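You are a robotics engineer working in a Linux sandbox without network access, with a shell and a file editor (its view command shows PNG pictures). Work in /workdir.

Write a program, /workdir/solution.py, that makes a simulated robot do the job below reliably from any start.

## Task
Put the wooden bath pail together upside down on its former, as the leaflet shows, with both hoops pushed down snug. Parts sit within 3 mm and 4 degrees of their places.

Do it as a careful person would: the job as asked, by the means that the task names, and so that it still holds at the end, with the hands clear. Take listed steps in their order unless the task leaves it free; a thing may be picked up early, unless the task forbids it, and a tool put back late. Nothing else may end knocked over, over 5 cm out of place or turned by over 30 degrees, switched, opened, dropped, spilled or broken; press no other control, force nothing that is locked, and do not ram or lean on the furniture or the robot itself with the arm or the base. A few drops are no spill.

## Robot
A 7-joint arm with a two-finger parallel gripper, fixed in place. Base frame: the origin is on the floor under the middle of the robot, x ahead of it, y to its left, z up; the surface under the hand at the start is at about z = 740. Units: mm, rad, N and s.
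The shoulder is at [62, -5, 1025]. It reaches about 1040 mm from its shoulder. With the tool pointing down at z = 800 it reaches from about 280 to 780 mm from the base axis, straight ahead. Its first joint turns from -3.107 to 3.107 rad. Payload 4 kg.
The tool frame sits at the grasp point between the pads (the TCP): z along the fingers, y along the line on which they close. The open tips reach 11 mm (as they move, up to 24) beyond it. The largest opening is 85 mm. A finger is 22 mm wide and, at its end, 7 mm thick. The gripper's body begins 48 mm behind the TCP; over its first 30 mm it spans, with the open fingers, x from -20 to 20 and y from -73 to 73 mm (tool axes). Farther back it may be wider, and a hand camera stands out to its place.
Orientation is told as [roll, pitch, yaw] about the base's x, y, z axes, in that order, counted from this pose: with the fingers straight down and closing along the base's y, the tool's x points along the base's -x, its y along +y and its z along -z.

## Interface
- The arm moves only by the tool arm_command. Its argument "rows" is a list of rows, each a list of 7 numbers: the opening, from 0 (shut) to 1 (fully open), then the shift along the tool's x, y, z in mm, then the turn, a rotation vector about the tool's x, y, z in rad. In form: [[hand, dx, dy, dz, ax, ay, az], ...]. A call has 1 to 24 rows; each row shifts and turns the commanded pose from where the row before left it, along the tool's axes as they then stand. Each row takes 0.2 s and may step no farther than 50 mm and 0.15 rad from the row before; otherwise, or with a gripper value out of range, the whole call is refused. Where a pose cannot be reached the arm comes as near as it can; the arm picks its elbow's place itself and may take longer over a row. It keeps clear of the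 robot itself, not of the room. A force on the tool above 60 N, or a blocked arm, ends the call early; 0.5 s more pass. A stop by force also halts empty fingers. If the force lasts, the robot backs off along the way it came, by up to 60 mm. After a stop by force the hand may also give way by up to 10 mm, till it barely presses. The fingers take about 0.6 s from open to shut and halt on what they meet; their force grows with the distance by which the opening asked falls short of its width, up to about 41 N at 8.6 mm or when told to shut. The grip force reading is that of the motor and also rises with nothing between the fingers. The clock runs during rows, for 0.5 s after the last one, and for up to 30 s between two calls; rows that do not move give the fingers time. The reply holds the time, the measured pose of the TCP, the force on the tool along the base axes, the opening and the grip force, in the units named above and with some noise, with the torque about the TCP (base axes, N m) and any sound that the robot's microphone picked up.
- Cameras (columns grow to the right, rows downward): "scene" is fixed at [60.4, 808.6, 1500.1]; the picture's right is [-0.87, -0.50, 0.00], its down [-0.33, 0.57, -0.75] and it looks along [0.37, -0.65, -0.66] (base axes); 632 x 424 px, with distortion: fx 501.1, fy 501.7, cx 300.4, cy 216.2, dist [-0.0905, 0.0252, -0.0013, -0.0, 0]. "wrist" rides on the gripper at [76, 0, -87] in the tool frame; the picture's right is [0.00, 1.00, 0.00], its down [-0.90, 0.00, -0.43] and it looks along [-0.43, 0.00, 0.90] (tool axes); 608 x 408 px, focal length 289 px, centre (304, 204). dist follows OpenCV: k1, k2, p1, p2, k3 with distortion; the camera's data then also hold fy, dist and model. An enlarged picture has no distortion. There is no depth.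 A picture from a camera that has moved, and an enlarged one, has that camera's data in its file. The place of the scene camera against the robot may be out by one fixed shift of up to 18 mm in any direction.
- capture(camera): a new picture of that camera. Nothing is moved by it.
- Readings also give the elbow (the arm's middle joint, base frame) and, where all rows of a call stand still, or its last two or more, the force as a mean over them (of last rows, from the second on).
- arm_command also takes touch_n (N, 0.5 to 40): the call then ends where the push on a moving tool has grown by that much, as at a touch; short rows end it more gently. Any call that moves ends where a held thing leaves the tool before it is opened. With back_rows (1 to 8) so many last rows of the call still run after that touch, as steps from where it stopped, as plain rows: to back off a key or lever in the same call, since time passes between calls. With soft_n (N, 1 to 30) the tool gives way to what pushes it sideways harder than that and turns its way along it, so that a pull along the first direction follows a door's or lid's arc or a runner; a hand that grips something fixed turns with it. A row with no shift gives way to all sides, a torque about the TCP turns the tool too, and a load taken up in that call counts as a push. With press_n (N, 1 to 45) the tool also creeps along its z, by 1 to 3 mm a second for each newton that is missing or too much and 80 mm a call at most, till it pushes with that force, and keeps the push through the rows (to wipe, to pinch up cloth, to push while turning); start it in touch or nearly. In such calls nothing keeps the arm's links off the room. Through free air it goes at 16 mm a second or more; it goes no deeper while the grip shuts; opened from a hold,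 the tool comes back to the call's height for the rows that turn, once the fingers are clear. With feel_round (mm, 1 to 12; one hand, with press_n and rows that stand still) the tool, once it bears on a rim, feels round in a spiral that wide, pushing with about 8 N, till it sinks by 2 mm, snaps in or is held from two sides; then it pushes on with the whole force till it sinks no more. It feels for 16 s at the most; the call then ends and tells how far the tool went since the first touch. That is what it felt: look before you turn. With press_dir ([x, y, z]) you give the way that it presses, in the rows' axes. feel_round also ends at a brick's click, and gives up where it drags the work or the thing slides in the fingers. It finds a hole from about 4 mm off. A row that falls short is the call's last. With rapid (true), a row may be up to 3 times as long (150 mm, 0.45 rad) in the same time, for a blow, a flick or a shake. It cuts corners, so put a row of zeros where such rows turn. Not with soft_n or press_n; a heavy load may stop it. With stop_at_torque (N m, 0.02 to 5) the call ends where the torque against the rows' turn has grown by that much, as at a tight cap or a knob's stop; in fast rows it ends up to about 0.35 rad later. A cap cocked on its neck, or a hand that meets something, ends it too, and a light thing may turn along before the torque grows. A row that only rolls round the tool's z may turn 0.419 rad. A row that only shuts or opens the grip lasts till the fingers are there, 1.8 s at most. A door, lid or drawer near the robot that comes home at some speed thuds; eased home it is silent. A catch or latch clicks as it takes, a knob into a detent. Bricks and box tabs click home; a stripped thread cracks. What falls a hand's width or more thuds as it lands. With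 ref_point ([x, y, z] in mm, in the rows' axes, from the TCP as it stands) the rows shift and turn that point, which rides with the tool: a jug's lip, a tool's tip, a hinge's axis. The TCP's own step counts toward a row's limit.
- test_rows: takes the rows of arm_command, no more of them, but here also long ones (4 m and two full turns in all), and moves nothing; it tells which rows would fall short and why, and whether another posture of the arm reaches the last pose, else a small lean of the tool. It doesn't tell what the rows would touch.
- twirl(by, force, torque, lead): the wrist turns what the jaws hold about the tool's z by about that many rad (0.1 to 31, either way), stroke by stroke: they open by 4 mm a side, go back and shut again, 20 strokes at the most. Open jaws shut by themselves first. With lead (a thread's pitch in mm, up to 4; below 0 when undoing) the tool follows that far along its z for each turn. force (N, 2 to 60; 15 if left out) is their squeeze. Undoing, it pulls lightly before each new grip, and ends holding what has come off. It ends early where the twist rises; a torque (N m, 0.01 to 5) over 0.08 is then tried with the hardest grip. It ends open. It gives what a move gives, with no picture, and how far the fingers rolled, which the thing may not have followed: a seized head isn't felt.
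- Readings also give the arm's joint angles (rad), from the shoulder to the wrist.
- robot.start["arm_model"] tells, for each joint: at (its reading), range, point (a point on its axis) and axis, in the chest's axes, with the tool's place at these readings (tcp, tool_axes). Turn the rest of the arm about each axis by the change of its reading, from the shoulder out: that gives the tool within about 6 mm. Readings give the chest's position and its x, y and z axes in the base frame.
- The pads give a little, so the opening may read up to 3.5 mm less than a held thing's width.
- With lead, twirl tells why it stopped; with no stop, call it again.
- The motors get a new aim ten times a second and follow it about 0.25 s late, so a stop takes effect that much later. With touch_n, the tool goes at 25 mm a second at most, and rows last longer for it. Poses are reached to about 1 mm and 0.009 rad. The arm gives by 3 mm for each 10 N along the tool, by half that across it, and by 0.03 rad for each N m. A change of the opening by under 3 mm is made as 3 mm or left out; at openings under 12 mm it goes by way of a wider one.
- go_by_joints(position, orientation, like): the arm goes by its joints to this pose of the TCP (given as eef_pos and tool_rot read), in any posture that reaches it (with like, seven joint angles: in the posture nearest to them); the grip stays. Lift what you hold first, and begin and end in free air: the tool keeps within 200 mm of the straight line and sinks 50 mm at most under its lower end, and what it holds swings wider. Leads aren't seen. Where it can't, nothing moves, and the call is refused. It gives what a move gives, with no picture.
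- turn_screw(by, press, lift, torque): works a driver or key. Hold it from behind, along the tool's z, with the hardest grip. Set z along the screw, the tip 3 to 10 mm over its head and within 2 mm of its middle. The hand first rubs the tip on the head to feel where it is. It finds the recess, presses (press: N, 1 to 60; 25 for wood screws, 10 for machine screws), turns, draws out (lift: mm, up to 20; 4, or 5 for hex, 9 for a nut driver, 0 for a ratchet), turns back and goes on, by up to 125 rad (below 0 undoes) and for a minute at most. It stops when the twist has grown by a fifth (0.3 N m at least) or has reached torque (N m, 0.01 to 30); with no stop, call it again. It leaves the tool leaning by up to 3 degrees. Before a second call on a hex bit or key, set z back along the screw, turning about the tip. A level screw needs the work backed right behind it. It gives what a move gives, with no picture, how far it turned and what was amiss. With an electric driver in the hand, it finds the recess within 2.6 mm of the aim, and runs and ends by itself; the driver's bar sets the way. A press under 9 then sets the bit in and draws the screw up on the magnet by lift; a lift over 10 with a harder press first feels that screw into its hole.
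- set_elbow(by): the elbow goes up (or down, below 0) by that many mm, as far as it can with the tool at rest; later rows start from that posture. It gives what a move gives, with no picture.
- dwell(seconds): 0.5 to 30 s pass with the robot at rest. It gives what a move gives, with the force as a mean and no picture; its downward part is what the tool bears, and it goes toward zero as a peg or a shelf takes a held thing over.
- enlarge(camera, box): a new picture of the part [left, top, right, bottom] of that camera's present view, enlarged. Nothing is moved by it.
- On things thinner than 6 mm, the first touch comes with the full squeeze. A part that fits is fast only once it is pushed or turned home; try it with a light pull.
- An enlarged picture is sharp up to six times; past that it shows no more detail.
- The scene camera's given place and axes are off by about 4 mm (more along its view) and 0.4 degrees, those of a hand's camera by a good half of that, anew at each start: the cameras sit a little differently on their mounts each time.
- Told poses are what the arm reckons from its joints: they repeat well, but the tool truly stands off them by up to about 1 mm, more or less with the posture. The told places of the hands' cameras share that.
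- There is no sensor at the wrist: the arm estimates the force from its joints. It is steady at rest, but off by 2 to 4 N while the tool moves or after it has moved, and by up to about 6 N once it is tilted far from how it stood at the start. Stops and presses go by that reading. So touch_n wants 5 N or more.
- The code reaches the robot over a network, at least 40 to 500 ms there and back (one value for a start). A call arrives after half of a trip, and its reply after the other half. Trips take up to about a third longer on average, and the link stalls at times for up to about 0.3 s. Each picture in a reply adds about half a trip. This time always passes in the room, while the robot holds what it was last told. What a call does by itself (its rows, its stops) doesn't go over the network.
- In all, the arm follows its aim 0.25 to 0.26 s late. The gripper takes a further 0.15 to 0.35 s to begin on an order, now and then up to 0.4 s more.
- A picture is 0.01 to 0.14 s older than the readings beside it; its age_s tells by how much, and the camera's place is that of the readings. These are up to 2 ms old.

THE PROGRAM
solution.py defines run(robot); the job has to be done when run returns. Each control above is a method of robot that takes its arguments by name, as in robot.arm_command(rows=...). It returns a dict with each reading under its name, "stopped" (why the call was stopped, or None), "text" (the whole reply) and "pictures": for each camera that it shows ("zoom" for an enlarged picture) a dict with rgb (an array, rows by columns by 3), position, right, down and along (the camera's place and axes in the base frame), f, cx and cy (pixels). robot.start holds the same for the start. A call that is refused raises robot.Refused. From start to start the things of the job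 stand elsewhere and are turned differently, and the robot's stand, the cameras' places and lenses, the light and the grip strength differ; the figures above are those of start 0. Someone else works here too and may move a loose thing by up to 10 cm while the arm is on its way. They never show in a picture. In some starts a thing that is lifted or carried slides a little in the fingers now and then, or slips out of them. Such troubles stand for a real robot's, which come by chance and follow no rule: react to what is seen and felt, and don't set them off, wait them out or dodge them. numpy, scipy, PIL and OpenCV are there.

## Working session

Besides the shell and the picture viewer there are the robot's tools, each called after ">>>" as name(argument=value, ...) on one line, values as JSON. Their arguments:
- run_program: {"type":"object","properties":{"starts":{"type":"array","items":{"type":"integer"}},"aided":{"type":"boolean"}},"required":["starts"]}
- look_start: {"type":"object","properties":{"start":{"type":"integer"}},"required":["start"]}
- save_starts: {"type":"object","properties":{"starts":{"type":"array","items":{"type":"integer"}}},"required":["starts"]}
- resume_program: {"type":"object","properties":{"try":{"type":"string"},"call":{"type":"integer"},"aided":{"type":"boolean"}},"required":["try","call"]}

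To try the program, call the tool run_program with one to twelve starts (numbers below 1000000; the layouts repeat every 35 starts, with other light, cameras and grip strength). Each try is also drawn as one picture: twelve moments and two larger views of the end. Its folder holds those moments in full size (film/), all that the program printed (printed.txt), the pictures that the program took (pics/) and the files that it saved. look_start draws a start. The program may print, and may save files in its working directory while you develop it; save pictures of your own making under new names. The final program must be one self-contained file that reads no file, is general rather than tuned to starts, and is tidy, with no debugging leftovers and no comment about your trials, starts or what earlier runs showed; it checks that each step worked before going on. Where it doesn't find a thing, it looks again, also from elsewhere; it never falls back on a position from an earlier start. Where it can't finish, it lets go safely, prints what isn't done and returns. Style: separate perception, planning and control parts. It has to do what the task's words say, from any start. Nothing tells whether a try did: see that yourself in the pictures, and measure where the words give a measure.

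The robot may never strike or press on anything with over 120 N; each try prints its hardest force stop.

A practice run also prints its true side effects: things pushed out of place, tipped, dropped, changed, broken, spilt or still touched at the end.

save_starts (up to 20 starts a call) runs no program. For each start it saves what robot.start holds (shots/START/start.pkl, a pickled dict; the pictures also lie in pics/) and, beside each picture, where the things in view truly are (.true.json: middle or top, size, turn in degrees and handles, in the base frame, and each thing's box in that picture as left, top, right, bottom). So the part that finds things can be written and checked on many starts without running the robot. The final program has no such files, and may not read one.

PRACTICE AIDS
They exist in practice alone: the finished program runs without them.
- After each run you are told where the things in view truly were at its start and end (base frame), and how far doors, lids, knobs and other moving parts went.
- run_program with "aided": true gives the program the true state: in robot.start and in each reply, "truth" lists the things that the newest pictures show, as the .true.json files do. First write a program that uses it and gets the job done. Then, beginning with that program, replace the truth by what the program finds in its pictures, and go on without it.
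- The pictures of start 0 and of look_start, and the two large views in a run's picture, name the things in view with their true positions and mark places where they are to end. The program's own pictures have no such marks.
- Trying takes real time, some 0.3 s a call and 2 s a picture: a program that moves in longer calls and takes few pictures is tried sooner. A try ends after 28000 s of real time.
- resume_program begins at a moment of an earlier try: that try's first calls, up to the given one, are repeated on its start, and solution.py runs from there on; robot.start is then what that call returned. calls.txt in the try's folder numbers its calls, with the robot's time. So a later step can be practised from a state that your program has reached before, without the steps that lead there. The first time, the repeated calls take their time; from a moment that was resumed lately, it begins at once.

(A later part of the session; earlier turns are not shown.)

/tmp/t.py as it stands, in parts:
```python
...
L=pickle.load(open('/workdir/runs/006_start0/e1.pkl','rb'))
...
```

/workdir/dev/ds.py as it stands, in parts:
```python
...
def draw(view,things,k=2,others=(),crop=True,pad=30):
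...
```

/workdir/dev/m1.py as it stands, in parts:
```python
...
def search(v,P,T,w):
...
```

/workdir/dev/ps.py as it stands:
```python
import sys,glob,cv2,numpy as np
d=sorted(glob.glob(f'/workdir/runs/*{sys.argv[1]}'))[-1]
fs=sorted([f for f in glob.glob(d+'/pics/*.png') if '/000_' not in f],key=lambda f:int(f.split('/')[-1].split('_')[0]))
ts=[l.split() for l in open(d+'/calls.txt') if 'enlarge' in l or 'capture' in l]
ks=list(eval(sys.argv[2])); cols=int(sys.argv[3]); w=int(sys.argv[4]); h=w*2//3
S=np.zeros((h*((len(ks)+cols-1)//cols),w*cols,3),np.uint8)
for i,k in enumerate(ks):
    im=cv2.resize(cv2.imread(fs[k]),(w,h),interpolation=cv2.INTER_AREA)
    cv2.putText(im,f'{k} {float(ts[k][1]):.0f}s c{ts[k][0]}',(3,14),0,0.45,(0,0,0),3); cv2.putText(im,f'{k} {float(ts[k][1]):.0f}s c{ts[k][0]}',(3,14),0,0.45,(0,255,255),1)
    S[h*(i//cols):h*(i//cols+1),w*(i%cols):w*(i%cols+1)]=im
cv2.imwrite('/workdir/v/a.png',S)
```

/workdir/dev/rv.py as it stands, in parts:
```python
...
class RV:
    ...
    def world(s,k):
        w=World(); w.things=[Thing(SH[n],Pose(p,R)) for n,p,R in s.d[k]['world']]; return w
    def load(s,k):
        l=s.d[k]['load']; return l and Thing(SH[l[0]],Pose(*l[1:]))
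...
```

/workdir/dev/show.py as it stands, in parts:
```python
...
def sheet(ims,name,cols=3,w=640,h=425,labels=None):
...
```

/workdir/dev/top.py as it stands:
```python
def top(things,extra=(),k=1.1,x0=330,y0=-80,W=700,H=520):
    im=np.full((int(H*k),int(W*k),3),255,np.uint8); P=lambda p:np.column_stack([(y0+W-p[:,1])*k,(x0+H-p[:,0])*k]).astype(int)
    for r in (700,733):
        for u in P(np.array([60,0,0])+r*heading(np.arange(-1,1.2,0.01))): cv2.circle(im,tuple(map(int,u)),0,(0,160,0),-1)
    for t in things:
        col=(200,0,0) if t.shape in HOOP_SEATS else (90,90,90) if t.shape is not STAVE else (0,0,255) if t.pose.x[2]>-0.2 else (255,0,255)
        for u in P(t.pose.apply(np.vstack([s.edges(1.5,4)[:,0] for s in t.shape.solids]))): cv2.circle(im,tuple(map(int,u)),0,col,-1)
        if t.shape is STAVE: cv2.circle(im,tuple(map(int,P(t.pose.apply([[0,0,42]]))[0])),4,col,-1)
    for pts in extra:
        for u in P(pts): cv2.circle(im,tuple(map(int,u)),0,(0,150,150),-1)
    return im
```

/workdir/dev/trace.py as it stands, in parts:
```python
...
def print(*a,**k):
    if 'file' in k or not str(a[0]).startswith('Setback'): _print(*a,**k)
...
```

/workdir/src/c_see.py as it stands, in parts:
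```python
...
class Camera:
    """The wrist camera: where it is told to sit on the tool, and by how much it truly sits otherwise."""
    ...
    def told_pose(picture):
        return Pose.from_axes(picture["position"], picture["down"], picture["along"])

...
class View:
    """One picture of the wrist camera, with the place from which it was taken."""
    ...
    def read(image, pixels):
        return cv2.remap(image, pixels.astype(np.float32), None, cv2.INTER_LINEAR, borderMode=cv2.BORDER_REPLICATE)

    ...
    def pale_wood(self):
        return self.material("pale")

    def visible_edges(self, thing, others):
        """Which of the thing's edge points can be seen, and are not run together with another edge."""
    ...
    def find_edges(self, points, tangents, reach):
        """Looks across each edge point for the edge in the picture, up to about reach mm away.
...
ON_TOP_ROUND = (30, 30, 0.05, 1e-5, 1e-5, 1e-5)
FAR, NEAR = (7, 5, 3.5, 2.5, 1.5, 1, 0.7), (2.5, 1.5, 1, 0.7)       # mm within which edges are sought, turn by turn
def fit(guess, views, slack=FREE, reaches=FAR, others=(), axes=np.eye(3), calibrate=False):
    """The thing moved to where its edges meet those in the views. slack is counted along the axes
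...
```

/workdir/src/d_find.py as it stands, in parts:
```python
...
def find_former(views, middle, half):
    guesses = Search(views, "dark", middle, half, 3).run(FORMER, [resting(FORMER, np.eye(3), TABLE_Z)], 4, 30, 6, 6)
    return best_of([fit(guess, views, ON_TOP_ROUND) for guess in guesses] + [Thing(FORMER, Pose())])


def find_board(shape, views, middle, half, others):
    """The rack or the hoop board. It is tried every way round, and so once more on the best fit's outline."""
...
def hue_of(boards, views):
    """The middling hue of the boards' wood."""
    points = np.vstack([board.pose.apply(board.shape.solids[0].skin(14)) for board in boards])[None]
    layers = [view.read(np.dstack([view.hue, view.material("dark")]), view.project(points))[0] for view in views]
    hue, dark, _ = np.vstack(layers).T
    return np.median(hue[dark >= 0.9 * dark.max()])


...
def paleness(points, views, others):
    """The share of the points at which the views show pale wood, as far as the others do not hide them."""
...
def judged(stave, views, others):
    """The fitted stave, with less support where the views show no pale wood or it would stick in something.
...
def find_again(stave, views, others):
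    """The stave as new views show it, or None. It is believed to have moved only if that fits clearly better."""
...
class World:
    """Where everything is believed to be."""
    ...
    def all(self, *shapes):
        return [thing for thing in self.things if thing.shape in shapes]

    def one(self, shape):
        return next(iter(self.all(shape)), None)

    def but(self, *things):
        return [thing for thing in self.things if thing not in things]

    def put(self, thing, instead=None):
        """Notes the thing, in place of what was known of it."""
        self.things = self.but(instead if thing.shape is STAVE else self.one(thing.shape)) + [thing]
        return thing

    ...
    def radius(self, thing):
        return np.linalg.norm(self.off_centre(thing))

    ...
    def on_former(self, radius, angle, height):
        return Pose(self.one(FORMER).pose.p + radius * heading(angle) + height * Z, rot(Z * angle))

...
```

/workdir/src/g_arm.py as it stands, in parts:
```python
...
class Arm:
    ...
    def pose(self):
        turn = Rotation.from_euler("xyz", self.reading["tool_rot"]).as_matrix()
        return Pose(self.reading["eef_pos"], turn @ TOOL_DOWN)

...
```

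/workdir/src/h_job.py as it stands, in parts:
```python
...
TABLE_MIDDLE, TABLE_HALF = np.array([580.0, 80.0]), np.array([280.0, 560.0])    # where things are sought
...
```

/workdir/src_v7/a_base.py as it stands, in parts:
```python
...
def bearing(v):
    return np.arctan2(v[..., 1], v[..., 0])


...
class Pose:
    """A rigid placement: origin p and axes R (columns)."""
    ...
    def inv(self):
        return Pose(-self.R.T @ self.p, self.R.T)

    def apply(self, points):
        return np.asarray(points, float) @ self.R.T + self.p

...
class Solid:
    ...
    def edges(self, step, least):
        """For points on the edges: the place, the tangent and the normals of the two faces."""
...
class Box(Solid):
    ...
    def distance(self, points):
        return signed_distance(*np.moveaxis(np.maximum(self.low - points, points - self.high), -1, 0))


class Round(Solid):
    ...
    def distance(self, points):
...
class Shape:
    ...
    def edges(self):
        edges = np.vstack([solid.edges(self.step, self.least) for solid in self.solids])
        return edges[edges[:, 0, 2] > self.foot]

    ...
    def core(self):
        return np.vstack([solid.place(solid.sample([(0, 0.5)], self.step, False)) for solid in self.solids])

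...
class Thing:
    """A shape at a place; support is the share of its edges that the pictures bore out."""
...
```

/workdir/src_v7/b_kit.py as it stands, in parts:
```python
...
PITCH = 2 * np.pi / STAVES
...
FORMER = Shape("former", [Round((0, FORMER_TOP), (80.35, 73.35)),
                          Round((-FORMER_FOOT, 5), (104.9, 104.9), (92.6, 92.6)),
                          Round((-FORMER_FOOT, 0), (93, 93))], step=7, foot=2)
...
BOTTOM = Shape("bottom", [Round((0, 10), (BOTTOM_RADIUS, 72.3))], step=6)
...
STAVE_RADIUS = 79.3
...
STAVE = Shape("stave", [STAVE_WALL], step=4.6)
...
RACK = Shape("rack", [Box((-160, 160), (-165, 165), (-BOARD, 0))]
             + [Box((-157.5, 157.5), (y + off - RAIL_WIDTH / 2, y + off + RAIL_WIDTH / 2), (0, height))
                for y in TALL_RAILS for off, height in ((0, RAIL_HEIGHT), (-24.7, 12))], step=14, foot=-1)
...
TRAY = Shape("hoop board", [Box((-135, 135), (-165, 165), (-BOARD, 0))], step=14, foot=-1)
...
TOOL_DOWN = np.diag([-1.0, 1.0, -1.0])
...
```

View /workdir/v/b.png

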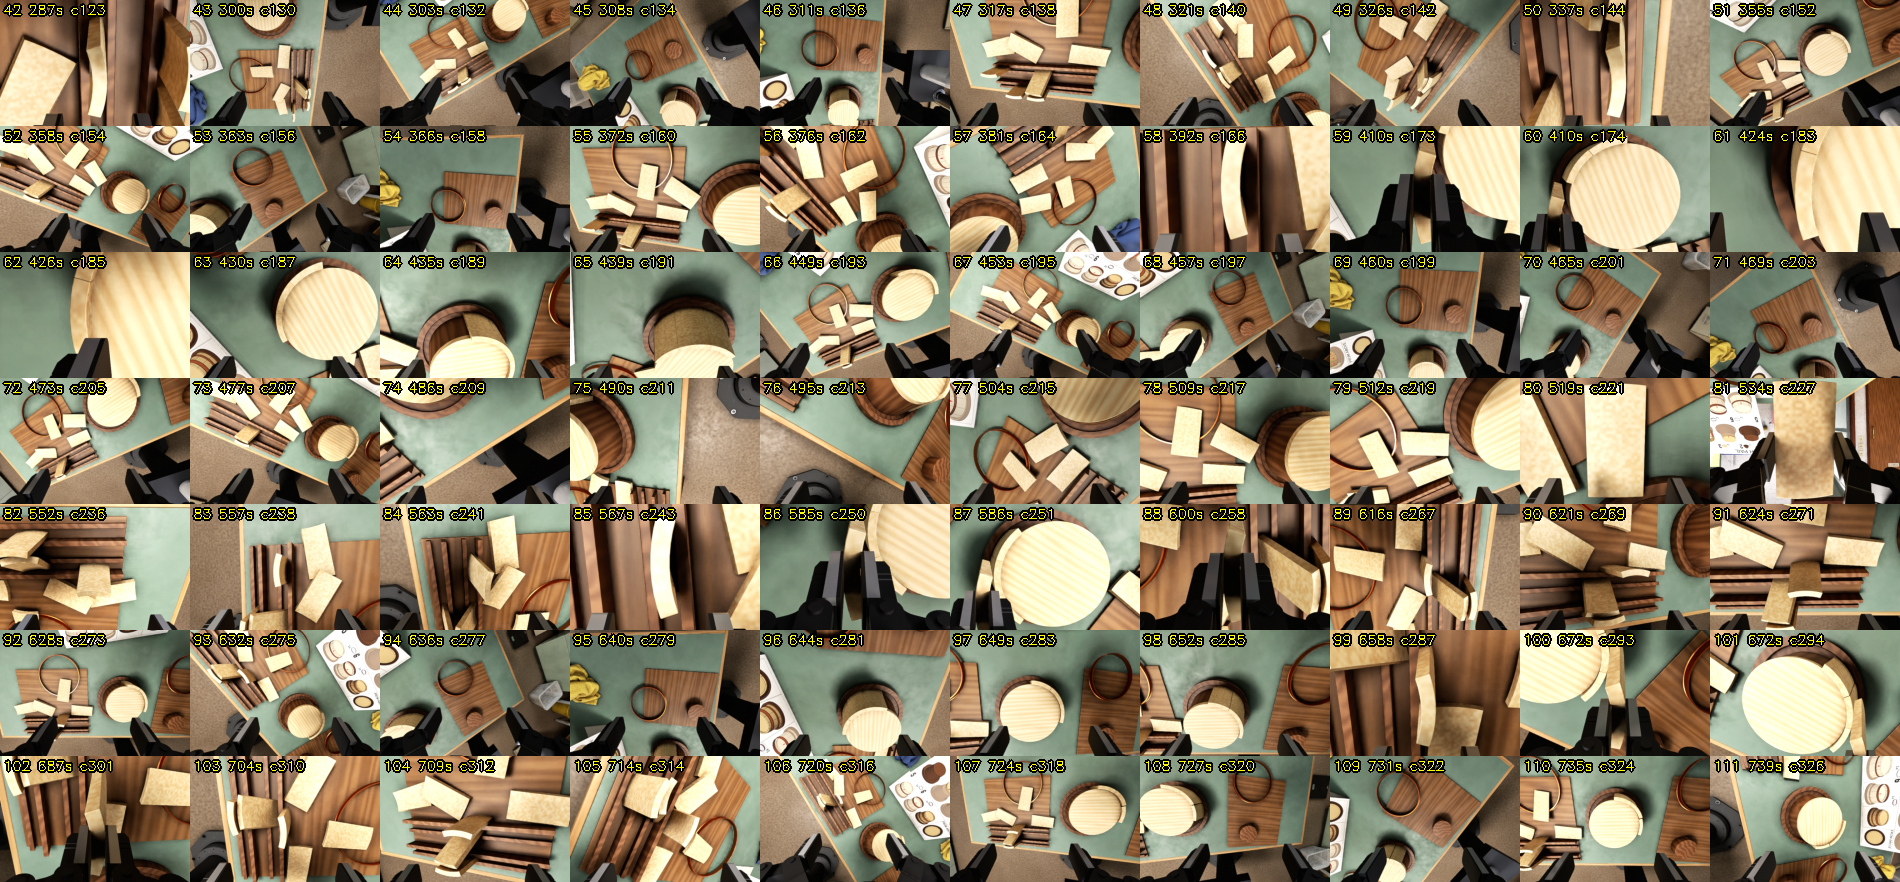

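View /workdir/v/a.png

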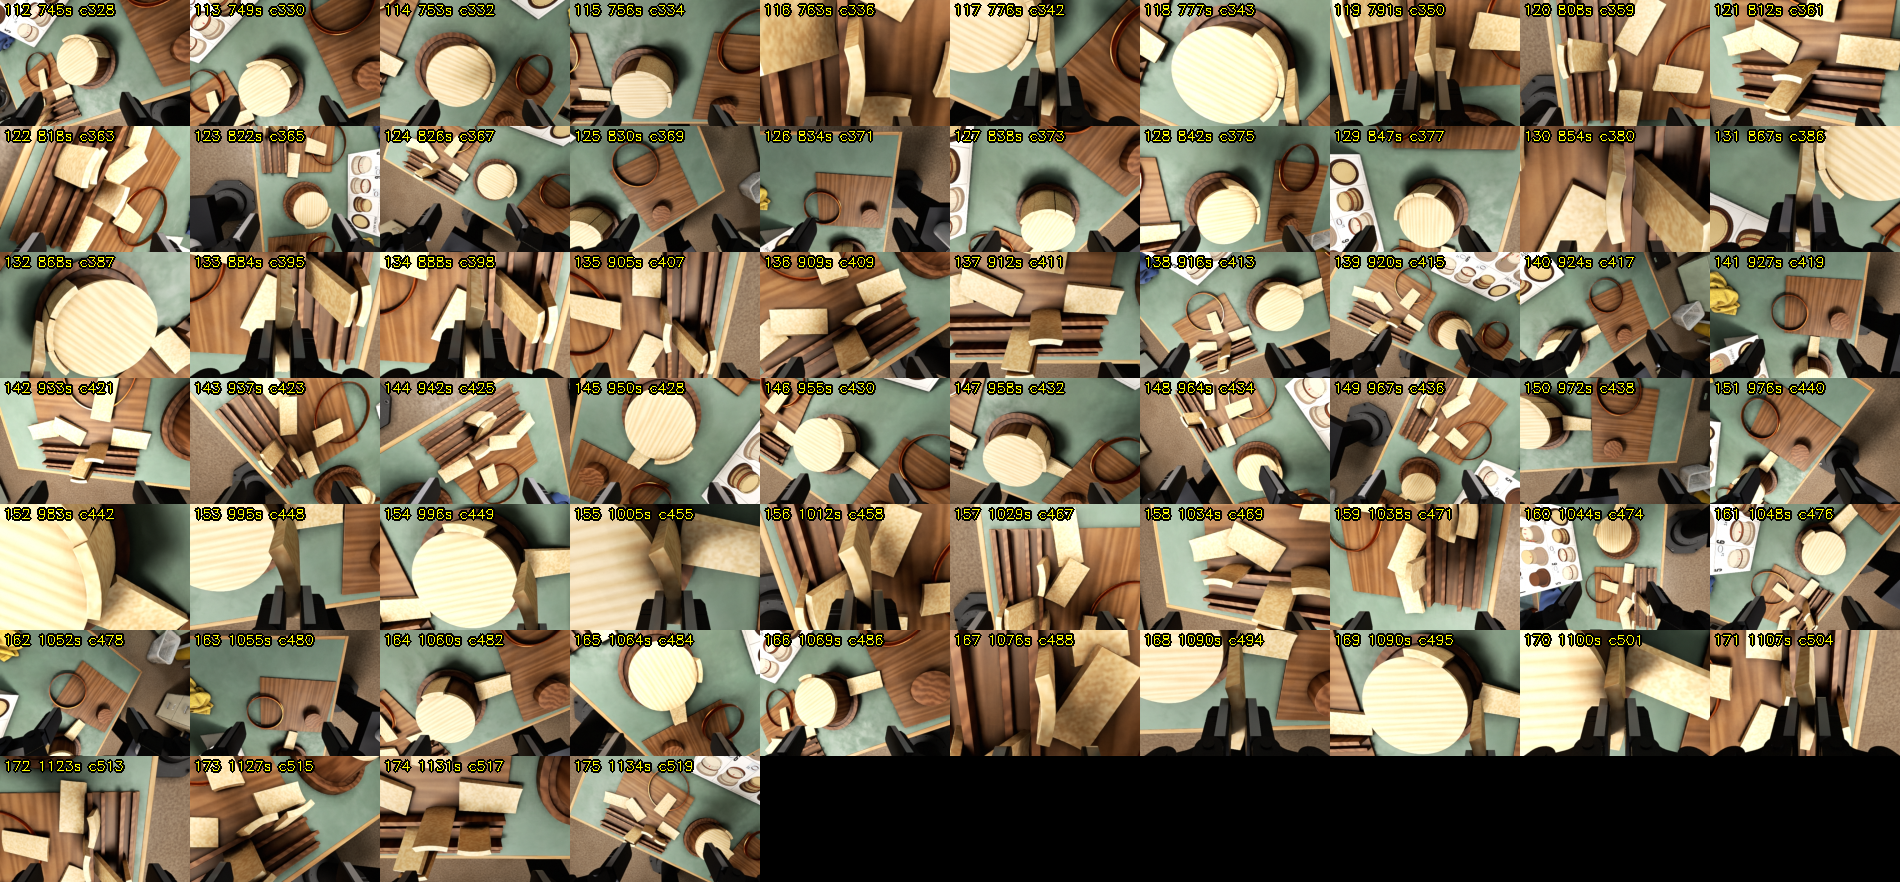

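>>> save_starts(starts=[1009,1005])

```text
shots/1009: start.pkl, pics/000_scene.true.json, pics/000_wrist.true.json
shots/1005: start.pkl, pics/000_scene.true.json, pics/000_wrist.true.json
```

```bash
cd /workdir && cat dev/show.py dev/ds.py | cut -c1-220; python3 dev/ps.py 032_start1009 "[61,62,63,64,65,96,97,98,113]" 3 600
```

```text
import cv2,numpy as np,pickle
def sheet(ims,name,cols=3,w=640,h=425,labels=None):
    out=[]
    for k,i in enumerate(ims):
        o=np.zeros((h,w,3),np.uint8); i=np.ascontiguousarray(i[:,:,::-1])
        s=min(w/i.shape[1],h/i.shape[0])
        if s<1 or s>1.2: i=cv2.resize(i,None,fx=s*0.999,fy=s*0.999,interpolation=cv2.INTER_AREA if s<1 else cv2.INTER_CUBIC)
        o[:i.shape[0],:i.shape[1]]=i
        if labels: cv2.putText(o,str(labels[k]),(4,18),0,0.6,(0,255,255),2)
        out.append(o)
    while len(out)%cols: out.append(out[0]*0)
    cv2.imwrite(name,np.vstack([np.hstack(out[i:i+cols]) for i in range(0,len(out),cols)]))
import sys,glob,pickle,time; sys.path.insert(0,'/workdir/dev')
from show import *
exec(''.join(open(f).read() for f in sorted(glob.glob('/workdir/src/*.py'))))
np.set_printoptions(suppress=True,linewidth=170,precision=2)
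def raw(start,name='d1.pkl'):
    d=pickle.load(open(sorted(glob.glob(f'/workdir/runs/*_start{start}/{name}'))[-1],'rb'))
    for v in d['views']: v['pic']['rgb']=cv2.imdecode(v['pic']['rgb'],1)
    return d
STARTS=[3,5,9,25,10,18,20,21,26,27,29,33,15,19]
class DS:
    def __init__(s,start,name='d1.pkl'):
        d=raw(start,name); s.truth=d['truth']; v0=d['views'][0]
        s.cam=Camera(dict(v0['pic'],f=289.4,cx=304,cy=204),Pose(v0['p'],v0['R'])); s.cam.told=Pose(*d['told'])
        s.views=[]
        for v in d['views']:
            w=View(v['pic'],s.cam,v['w']); w.tag=v['tag']; s.views.append(w)
    def V(s,*tags): return [v for v in s.views if v.tag in tags]
    def T(s,n): return [t for t in s.truth if n in t['name']]
    def C(s,n): return np.array(s.T(n)[0]['centre'],float)
def draw(view,things,k=2,others=(),crop=True,pad=30):
    im=cv2.resize(view.colour.astype(np.uint8),None,fx=k,fy=k,interpolation=cv2.INTER_CUBIC); U=[]
    for t in things:
        seen=view.visible_edges(t,[o for o in list(things)+list(others) if o is not t])
        u=(view.project(t.pose.apply(t.shape.edges[seen,0]))+0.5)*k-0.5; U.append(u)
        for p in u: cv2.circle(im,(int(round(p[0]*8)),int(round(p[1]*8))),10,(0,0,255),-1,cv2.LINE_AA,3)
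    U=np.vstack(U) if U else []
    if crop and len(U):
        a=np.maximum(U.min(0)-pad,0).astype(int); b=(U.max(0)+pad).astype(int); im=im[a[1]:b[1],a[0]:b[0]]
    return im
def setup(s):
    d=DS(s); F=d.C('former')
    d.f=fit(Thing(FORMER,Pose(np.r_[F[:2],758])),d.V('former'),ON_TOP_ROUND,(9,7,5,4,3,2,1.5,1,0.7,0.7),calibrate=True)
    R=d.T('rack')[0]; d.r=fit(Thing(RACK,Pose(np.r_[R['centre'][:2],746],rot(Z*deg(R['yaw'])))),d.V('over','rack'),ON_TOP)
    d.h=find_round(THIN_HOOP,d.V('thin'),d.C('thin')[:2],30,[746])
    d.S=[]
    for t in d.T('pail stave'):
        if all(np.linalg.norm(np.subtract(t['centre'],o['centre']))>3 for o in d.S): d.S.append(t)
    return d
def judge(d,found,only=None):
    out=[]; used=set()
    for t in d.S:
        if only and not only(t): continue
        if not found: out.append(f"MISS{t['centre']}"); continue
        k=int(np.argmin([np.linalg.norm(f.pose.p-t['centre']) for f in found])); f=found[k]; e=np.linalg.norm(f.pose.p-t['centre'])
        tilt=np.degrees(angle_between(f.pose.z,Z))
        if e>12: out.append(f"MISS{t['centre']}t{t['tilt']}"); continue
        used.add(k); bad=e>2.5 or abs(tilt-t['tilt'])>2.5 or (t['tilt']<3 and abs(wrap(bearing(f.pose.x)-deg(t['yaw'])))>deg(4))
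        out.append(f"{'BAD' if bad else ''}{f.support:.2f}"+(f"(e{e:.1f} t{tilt:.0f}/{t['tilt']})" if bad or t['tilt']>3 else ''))
    return ' '.join(out+[f'EXTRA{f.pose.p.round()}{f.support:.2f}' for k,f in enumerate(found) if k not in used])
```

View /workdir/v/a.png

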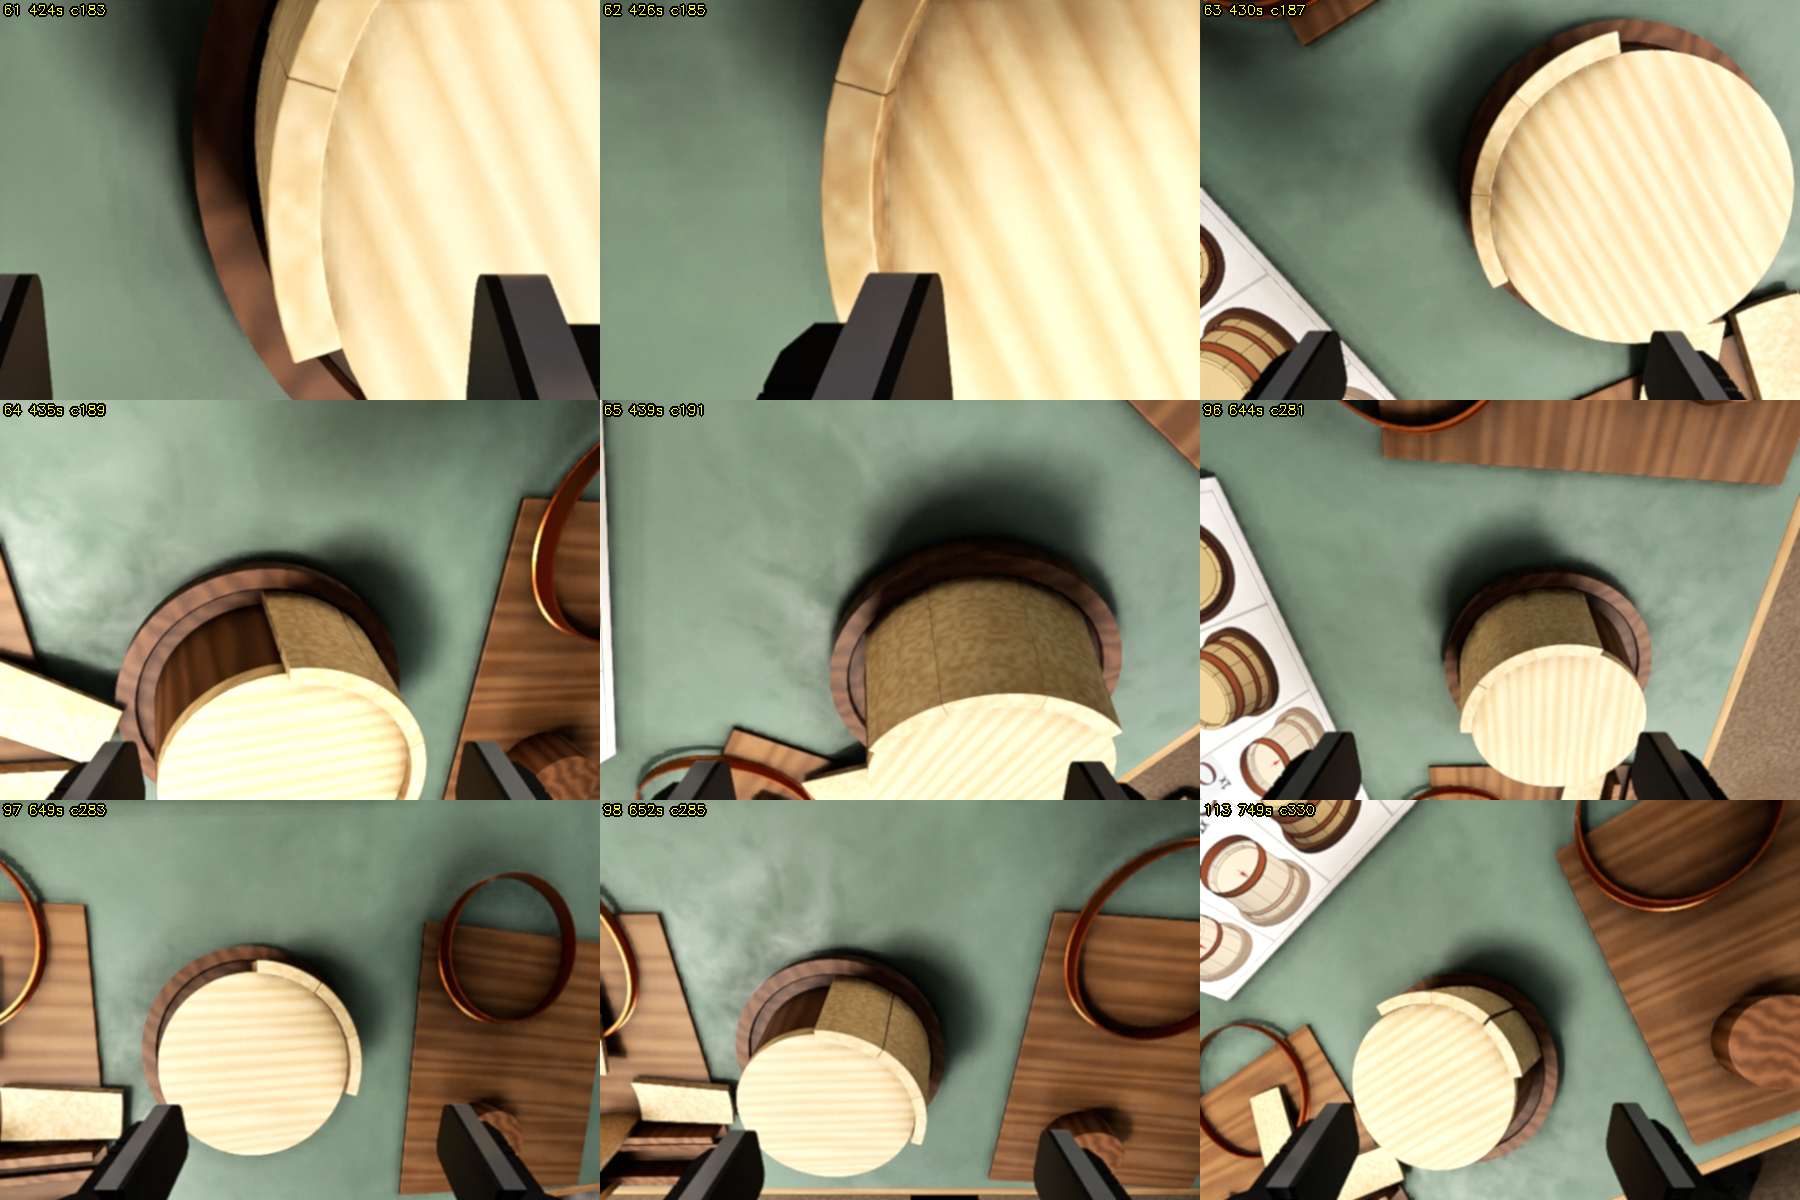

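```bash
cd /workdir && cat > dev/cr.py <<'E'
# views of a clean run, from its pics folder
exec(open('/workdir/dev/ds.py').read())
import json
class CR:
    def __init__(s,run):
        s.dir=sorted(glob.glob(f'/workdir/runs/*{run}'))[-1]; n=s.dir.split('start')[-1]
        st=pickle.load(open(f'/workdir/shots/{n}/start.pkl','rb'))
        tool=Pose(st['eef_pos'],Rotation.from_euler('xyz',st['tool_rot']).as_matrix()@TOOL_DOWN)
        s.cam=Camera(st['pictures']['wrist'],tool)
        s.fs=sorted([f for f in glob.glob(s.dir+'/pics/*.png') if '/000_' not in f],key=lambda f:int(f.split('/')[-1].split('_')[0]))
        views=s.views(0,1,2,3); former=find_former(views,TABLE_MIDDLE,TABLE_HALF)
        former=fit(former,s.views(4,5,6,7,8)+views,ON_TOP_ROUND,(9,*FAR,0.7),calibrate=True); found=[former]
        for shape in (RACK,TRAY): found.append(find_board(shape,views,TABLE_MIDDLE,TABLE_HALF,found))
        s.w=World(); s.w.things=found; s.cam.board_hue=hue_of(found[1:],views)
    def view(s,k,w=85):
        p=json.load(open(s.fs[k][:-3]+'json')); p['rgb']=cv2.imread(s.fs[k])[:,:,::-1]; return View(p,s.cam,w)
    def views(s,*ks,w=85): return [s.view(k,w) for k in ks]
E
cat > dev/q12.py <<'E'
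exec(open('/workdir/dev/cr.py').read())
r=CR('032_start1009'); w=r.w; print(w.one(FORMER).pose.p,w.one(FORMER).support,r.cam.board_hue,r.cam.error.p)
w.put(Thing(BOTTOM,w.on_former(0,0,80)))
S=[w.put(Thing(STAVE,w.on_former(STAVE_RADIUS,w.phase+k*PITCH,50))) for k in range(3)]
ims=[]
for ks,op in (((61,62),45),((63,64,65),85),((96,97,98),85),((113,114,115),85),((127,128,129),85)):
    V=r.views(*ks,w=op); print(ks)
    for s in S:
        o=w.but(s); f=fit(s,V,(1,1,0.5,0.01,0.01,0.02),NEAR,o); g=find_again(s,V,o)
        print('  raw %.2f pale %.2f judged %.2f'%(f.support,paleness(f.pose.apply(STAVE.core[::5]),V,o),judged(f,V,o).support), g and (round(g.support,2),g.pose.p-s.pose.p))
    if ks[0] in(63,96): ims+=[draw(v,S,1,w.things,crop=False) for v in V]+[np.repeat((v.pale_wood[...,:1]*255).astype(np.uint8),3,2) for v in V]
sheet(ims,'/workdir/v/a.png',3,500,333)
E
python3 dev/q12.py
```

```text
[570.28 164.65 758.  ] 0.6257627716256622 22.116055 [ 2.24 -0.45  2.83]
(61, 62)
  raw 0.00 pale 1.00 judged 0.00 None
  raw 0.79 pale 0.98 judged 0.79 (0.79, array([-0.2 ,  0.36, -0.02]))
  raw 0.84 pale 0.98 judged 0.84 (0.84, array([-0.61, -0.  , -0.11]))
(63, 64, 65)
  raw 0.60 pale 0.99 judged 0.60 (0.6, array([-0.04,  0.63, -0.19]))
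  raw 0.44 pale 1.00 judged 0.44 (0.44, array([-0.17,  0.4 , -0.22]))
  raw 0.55 pale 1.00 judged 0.55 (0.55, array([-0.6 , -0.06, -0.23]))
(96, 97, 98)
  raw 0.56 pale 0.96 judged 0.56 (0.56, array([-0.75,  0.31, -0.03]))
  raw 0.58 pale 0.99 judged 0.58 (0.58, array([-1.38, -0.21,  0.18]))
  raw 0.70 pale 1.00 judged 0.70 (0.7, array([-0.86,  0.76,  0.15]))
(113, 114, 115)
  raw 0.62 pale 1.00 judged 0.50 (np.float64(0.66), array([-3.13,  2.6 , -0.22]))
  raw 0.61 pale 0.99 judged 0.58 (np.float64(0.58), array([-0.5 ,  2.  , -0.14]))
  raw 0.61 pale 0.99 judged 0.51 (np.float64(0.51), array([-1.38,  2.91, -0.01]))
(127, 128, 129)
  raw 0.46 pale 0.92 judged 0.33 None
  raw 0.65 pale 1.00 judged 0.45 (np.float64(0.45), array([-1.05,  3.4 , -0.19]))
  raw 0.38 pale 1.00 judged 0.32 None
```

View /workdir/v/a.png

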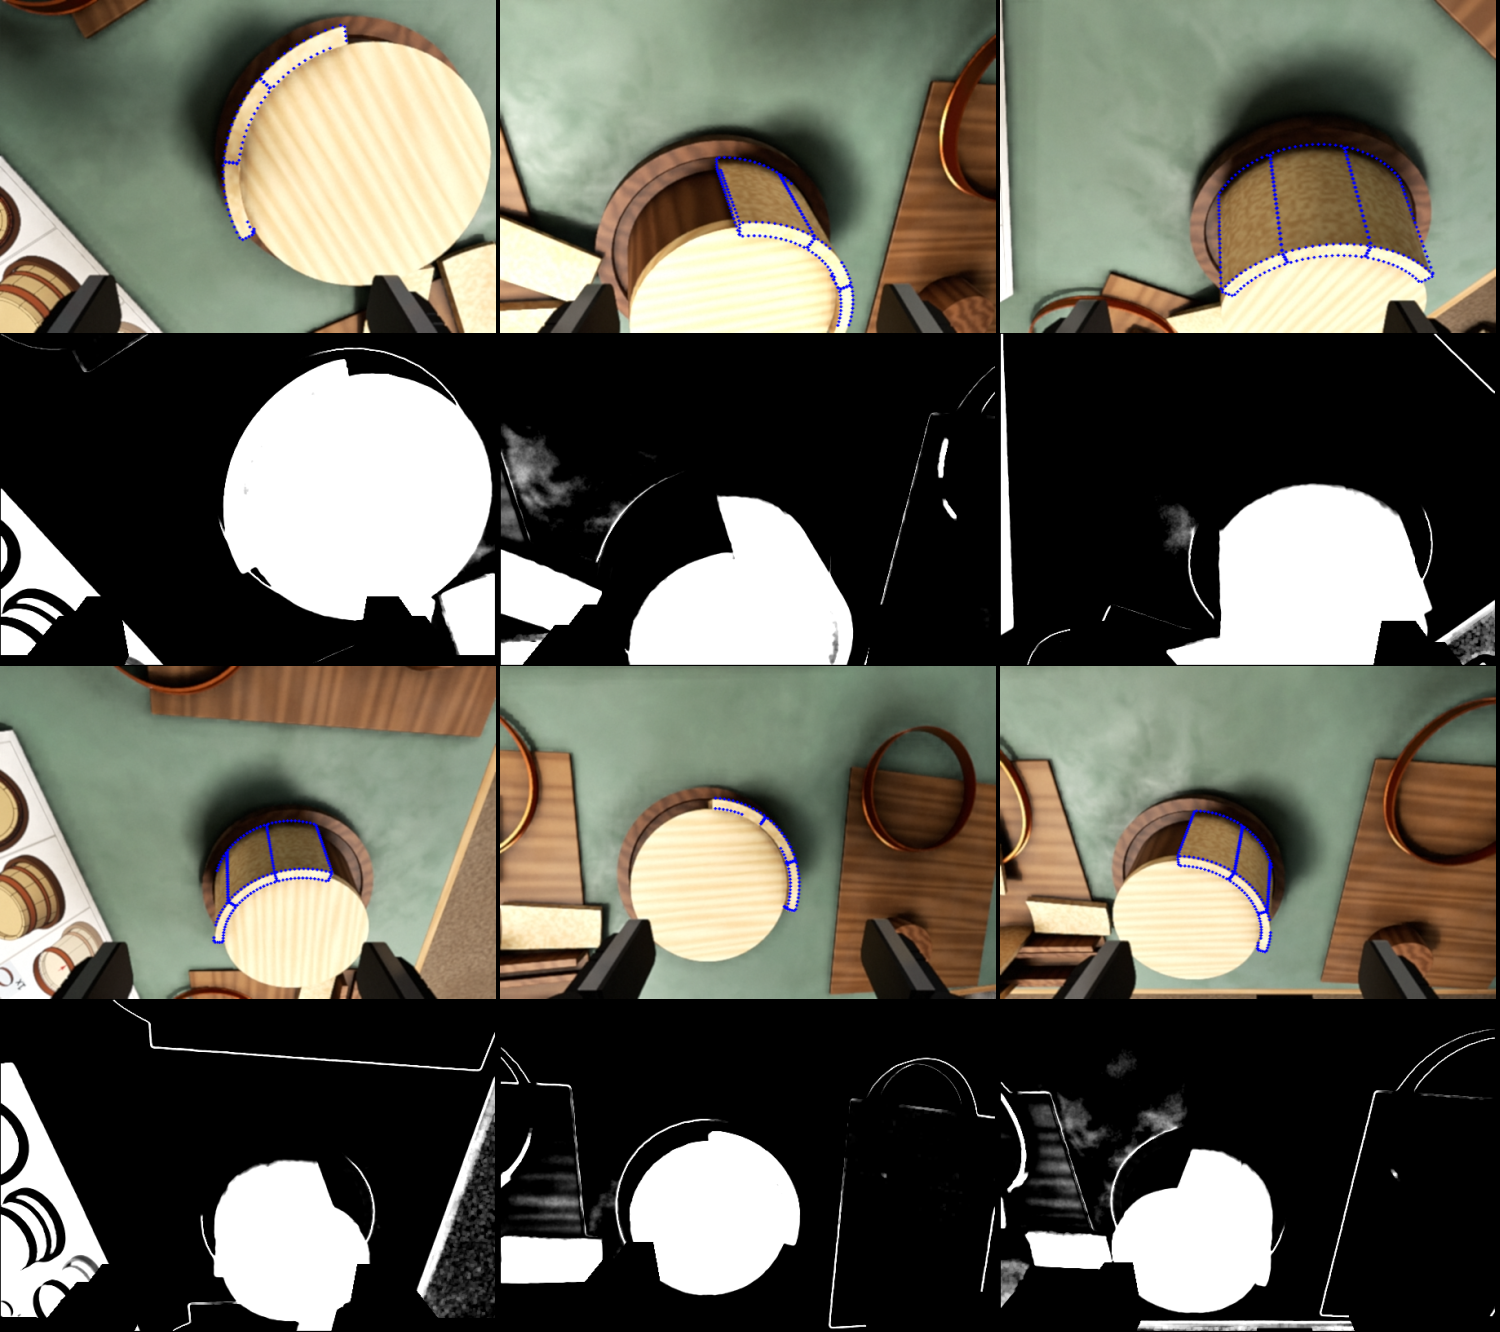

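```bash
cd /workdir && cat > dev/q13.py <<'E'
exec(open('/workdir/dev/cr.py').read())
r=CR('032_start1009'); w=r.w; F=w.one(FORMER)
for k in range(26,215):
    p=json.load(open(r.fs[k][:-3]+'json')); tool=Camera.told_pose(p)@r.cam.told.inv(); d=tool.p-F.pose.p
    if 60<np.hypot(*d[:2])<100 and tool.z[2]<-0.99 and (abs(d[2]-242)<8 or abs(d[2]-190)<6 or d[2]<130):
        print(k,'r %.1f place %.2f z %.1f'%(np.hypot(*d[:2]),(bearing(d)+np.pi/2)/PITCH%10,d[2]),end=' | ')
        if p['f']<700 : 
            v=r.view(k,9); s=fit(F,[v],(1.5,1.5,*ON_TOP_ROUND[2:]),FAR[2:],[Thing(BOTTOM,w.on_former(0,0,80))]); print(s.pose.p-F.pose.p,round(s.support,2),end='')
        print()
E
python3 dev/q13.py; python3 dev/ps.py 032_start1009 "range(30,42)" 6 300
```

```text
33 r 83.9 place 0.01 z 242.6 | [-0.09  0.   -0.  ] 0.44
34 r 83.9 place 0.01 z 242.5 | [ 0.04 -0.07 -0.  ] 0.5
35 r 74.3 place 0.02 z 193.5 | 
38 r 84.0 place 1.02 z 242.4 | [0.31 0.19 0.  ] 0.38
39 r 84.0 place 1.02 z 242.4 | [ 0.35 -0.14 -0.  ] 0.5
40 r 76.6 place 1.01 z 192.3 | 
100 r 82.5 place 0.99 z 242.2 | [-0.22  0.01  0.  ] 0.16
101 r 82.5 place 0.99 z 242.2 | [-0.32  0.51  0.  ] 0.47
117 r 80.5 place 0.98 z 241.8 | [ 0.08 -0.04 -0.  ] 0.17
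118 r 80.5 place 0.98 z 241.7 | [-1.68  2.08  0.  ] 0.45
131 r 80.7 place 1.00 z 240.8 | [-0.23  0.09 -0.  ] 0.17
132 r 80.7 place 1.00 z 240.8 | [-1.72  2.46  0.  ] 0.47
153 r 81.3 place 9.75 z 242.3 | [-0.2  -0.02  0.  ] 0.08
154 r 81.4 place 9.75 z 242.3 | [-2.68  2.01 -0.  ] 0.33
155 r 72.2 place 9.66 z 125.7 | [ 0.37  0.72 -0.  ] 0.09
168 r 80.4 place 9.97 z 241.4 | [-0.02  0.1   0.  ] 0.2
169 r 80.4 place 9.97 z 241.4 | [-2.65  2.38 -0.  ] 0.42
170 r 71.9 place 9.98 z 124.7 | [ 0.13  0.24 -0.  ] 0.07
183 r 79.9 place 9.96 z 243.7 | [-0.46  0.39  0.  ] 0.32
184 r 79.9 place 9.96 z 243.6 | [-2.68  2.44  0.  ] 0.45
185 r 72.2 place 9.96 z 194.2 | 
188 r 81.2 place 1.04 z 241.6 | [-0.03  0.1  -0.  ] 0.15
189 r 81.1 place 1.04 z 241.7 | [-2.57  2.59  0.  ] 0.42
190 r 71.8 place 1.00 z 192.7 | 
201 r 82.4 place 3.08 z 239.6 | [-1.3   0.18 -0.  ] 0.24
202 r 82.3 place 3.08 z 239.5 | [-2.37  2.92  0.  ] 0.58
203 r 73.9 place 3.12 z 192.8 | 
206 r 85.4 place 4.11 z 242.2 | [0.38 0.21 0.  ] 0.32
207 r 85.4 place 4.11 z 242.0 | [-2.51  2.94 -0.  ] 0.59
208 r 76.3 place 4.09 z 195.8 | 
```

View /workdir/v/a.png

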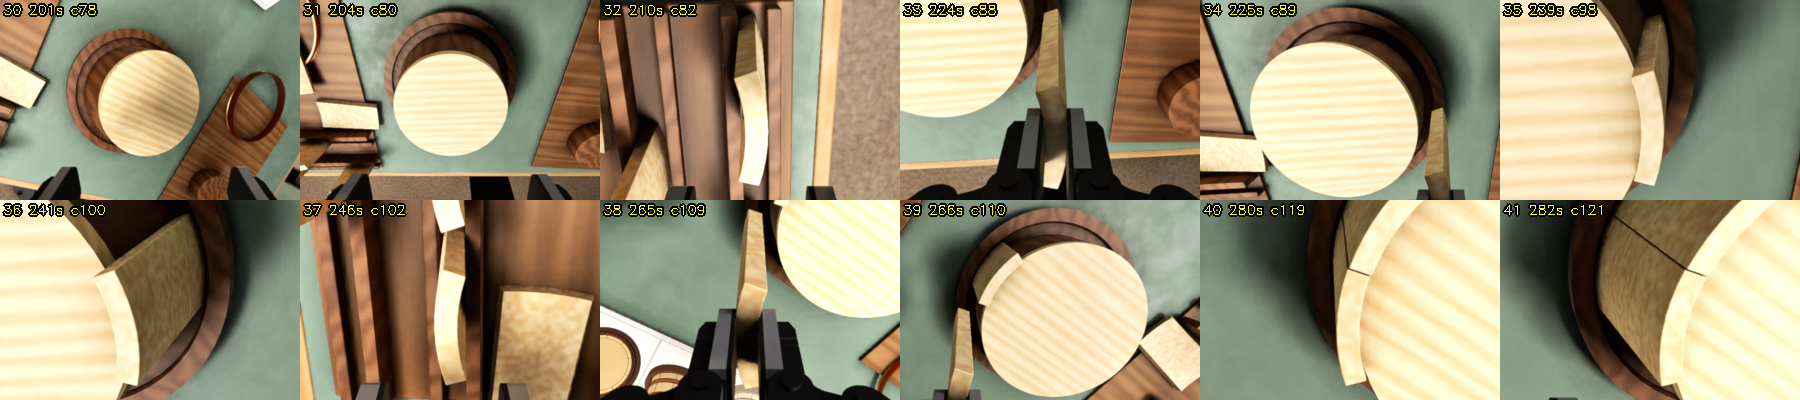

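```bash
cd /workdir && cat > dev/q14.py <<'E'
exec(open('/workdir/dev/rv.py').read())
import re
def parts(s,V,o):
    out=[]
    for v in V:
        sh=v.visible_edges(s,o)
        if sh.any():
            P=s.pose.apply(STAVE.edges[sh,0]); off,_,cl,sc=v.find_edges(P,STAVE.edges[sh,1]@s.pose.R.T,0.7)
            m=cl*np.exp(-0.5*(off/(1.4*np.hypot(0.3,0.35/sc)))**2)
            j=np.min([x.distance(P,3) for x in o if x.shape is STAVE]+[np.full(len(P),3)],0)<2
            out.append(np.c_[m,j])
    out=np.vstack(out); return out[:,0].mean(), out[out[:,1]==0,0].mean()
R=[]
for d in sorted(glob.glob('/workdir/runs/02[569]_start*')):
    if not os.path.exists(d+'/views.pkl'): continue
    r=RV(d.split('/')[-1]); L=[l for l in open(d+'/trace.txt') if '==' in l]
    for a,b in zip(L,L[1:]):
        if '== review' not in a: continue
        k0,k1=[int(re.search(r'pic (\d+)',x)[1]) for x in (a,b)]
        if k1-k0<2: continue
        w=r.world(k0); F=w.one(FORMER)
        if not w.one(BOTTOM) or w.radius(w.one(BOTTOM))>5: continue
        V=r.views(*range(k0,k1)); 
        # target = where sights cross z=775
        tg=np.mean([v.pose.p+(775-v.pose.p[2])/(v.tool.R@v.camera.sight)[2]*(v.tool.R@v.camera.sight) for v in V],0)
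        if np.linalg.norm((tg-F.pose.p)[:2])>200: continue
        V[0].camera.board_hue=hue_of(w.all(RACK,TRAY),r.views(0,1,2,3))
        T=[x for k in range(k0,k1) for x in r.d[k]['truth'] if 'pail stave' in x['name']]
        seated=w.seated()
        for n in range(10):
            s=seated.get(n) or Thing(STAVE,w.on_former(STAVE_RADIUS,w.phase+n*PITCH,50))
            if np.linalg.norm((tg-s.pose.p)[:2])>130: continue
            dist=min(np.linalg.norm(s.pose.p-x['centre']) for x in T); o=w.but(s)
            f=fit(s,V,(1,1,0.5,0.01,0.01,0.02),NEAR,o)
            if f.support==0: continue
            R.append((d[-12:],k0,n,dist,*parts(f,V,o),paleness(f.pose.apply(STAVE.core[::5]),V,o),judged(f,V,o).support))
pickle.dump(R,open('/workdir/dev/q14.pkl','wb'))
A=np.array([x[3:] for x in R])
for name,m in (('present',A[:,0]<3),('absent',A[:,0]>25)):
    print(name,m.sum()); 
    for c,nm in enumerate(('all','nojoint','pale','judged'),1): print('  ',nm,np.percentile(A[m,c],[0,1,5,25,50,75,95,99,100]))
for x in R:
    if 3<=x[3]<=25: print(x[:3],np.array(x[3:]))
E
time python3 dev/q14.py
```

```text
present 1105
   all [0.31 0.42 0.49 0.59 0.66 0.73 0.81 0.85 0.91]
   nojoint [nan nan nan nan nan nan nan nan nan]
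   pale [0.57 0.77 0.87 0.94 0.97 0.99 1.   1.   1.  ]
   judged [0.01 0.38 0.46 0.58 0.65 0.72 0.8  0.85 0.91]
absent 589
   all [0.07 0.09 0.11 0.15 0.19 0.27 0.38 0.53 0.59]
   nojoint [0.03 0.05 0.09 0.14 0.17 0.21 0.27 0.35 0.47]
   pale [0.04 0.05 0.07 0.11 0.15 0.21 0.34 0.56 0.72]
   judged [-0.23 -0.12 -0.01  0.03  0.05  0.08  0.14  0.23  0.33]
('025_start111', 500, 0) [3.13 0.58 0.58 0.9  0.53]
('025_start111', 500, 1) [3.03 0.6  0.75 0.97 0.55]
('025_start111', 508, 1) [3.01 0.7  0.73 1.   0.68]
('025_start111', 508, 3) [3.96 0.38 0.51 1.   0.28]
('025_start111', 531, 1) [3.01 0.73 0.75 0.96 0.73]
('025_start136', 196, 8) [9.54 0.35 0.23 0.92 0.33]
('025_start136', 223, 8) [9.54 0.31 0.22 0.9  0.26]
('025_start136', 226, 8) [9.54 0.38 0.19 0.92 0.32]
('025_start136', 243, 8) [9.54 0.26 0.15 0.92 0.26]
('025_start139', 27, 0) [5.45 0.37 0.37 0.95 0.37]
('026_start113', 44, 1) [4.22 0.57 0.66 1.   0.42]
('026_start143', 137, 4) [3.41 0.6  0.73 0.96 0.6 ]
('026_start145', 63, 4) [4.24 0.52 0.44 0.84 0.52]
('026_start145', 77, 4) [5.39 0.4  0.34 0.91 0.4 ]
('026_start145', 91, 4) [6.46 0.42 0.31 0.92 0.42]
('026_start145', 118, 4) [15.75  0.44  0.37  0.87  0.44]
('026_start145', 132, 4) [21.49  0.34  0.32  0.78  0.34]
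('026_start150', 41, 1) [3.46 0.6  0.69 0.99 0.43]
('026_start160', 89, 6) [3.33 0.7  0.71 0.85 0.63]
('026_start161', 291, 5) [3.22 0.56 0.75 0.95 0.56]
('026_start161', 291, 6) [5.53 0.62 0.12 1.   0.27]
('029_start213', 77, 6) [5.02 0.42 0.42 0.97 0.42]
('029_start230', 77, 4) [3.06 0.84 0.92 0.91 0.84]
('029_start230', 77, 6) [4.11 0.57 0.67 0.94 0.48]
('029_start230', 77, 7) [6.65 0.46 0.48 0.63 0.1 ]
('029_start236', 41, 2) [3.16 0.59 0.54 0.97 0.52]
('029_start236', 129, 5) [3.09 0.83 0.87 0.89 0.83]
('029_start236', 129, 7) [3.67 0.72 0.81 0.95 0.72]/workdir/dev/q14.py:12: RuntimeWarning: Mean of empty slice.
  out=np.vstack(out); return out[:,0].mean(), out[out[:,1]==0,0].mean()
numpy/_core/_methods.py:144: RuntimeWarning: invalid value encountered in scalar divide
  ret = ret.dtype.type(ret / rcount)

real	1m51.727s
user	1m46.220s
sys	0m2.399s
```

```bash
cd /workdir && python3 - <<'E'
import pickle,numpy as np
np.set_printoptions(suppress=True,precision=2,linewidth=200)
R=pickle.load(open('dev/q14.pkl','rb')); A=np.array([x[3:] for x in R]); m=A[:,0]<3
print(np.nanpercentile(A[m,2],[0,1,5,25,50,75,95,99,100]), np.nanpercentile(np.fmax(A[m,2],A[m,1]),[0,1,5,25,50,75,95,99,100]))
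for x in sorted([x for x in R if x[3]<3],key=lambda x:x[-1])[:22]: print(x[:3],np.array(x[3:]))
E
```

```text
[0.23 0.46 0.56 0.68 0.77 0.84 0.91 0.94 0.97] [0.31 0.45 0.56 0.68 0.77 0.84 0.91 0.94 0.97]
('026_start160', 92, 7) [2.05 0.31 0.23 0.69 0.01]
('025_start111', 343, 1) [0.47 0.4   nan 1.   0.07]
('026_start160', 89, 7) [2.05 0.42 0.35 0.66 0.1 ]
('025_start111', 472, 1) [0.47 0.45  nan 1.   0.12]
('026_start169', 61, 1) [1.24 0.43 0.4  1.   0.3 ]
('025_start111', 1084, 4) [2.9  0.46 0.72 0.93 0.31]
('025_start111', 416, 1) [0.98 0.34 0.44 0.96 0.32]
('025_start107', 163, 3) [0.84 0.33 0.35 0.93 0.33]
('025_start111', 531, 0) [2.65 0.63 0.63 0.96 0.35]
('025_start107', 149, 4) [1.54 0.35 0.4  0.96 0.35]
('025_start111', 278, 1) [1.01 0.35 0.59 0.96 0.35]
('025_start111', 286, 1) [0.47 0.38 0.53 0.97 0.38]
('025_start107', 55, 2) [1.83 0.71 0.64 1.   0.38]
('026_start111', 54, 2) [1.28 0.63 0.64 0.97 0.39]
('025_start111', 508, 4) [0.61 0.63 0.7  0.98 0.39]
('025_start113', 703, 3) [0.83 0.44 0.51 1.   0.4 ]
('026_start113', 93, 1) [2.33 0.56 0.73 1.   0.4 ]
('026_start161', 203, 3) [0.89 0.41 0.6  0.94 0.41]
('025_start107', 149, 5) [0.98 0.41 0.52 1.   0.41]
('025_start107', 99, 3) [0.37 0.41 0.5  0.96 0.41]
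('025_start111', 1084, 3) [2.54 0.42 0.46 0.97 0.42]
('026_start161', 60, 3) [1.83 0.49 0.51 0.96 0.42]
```

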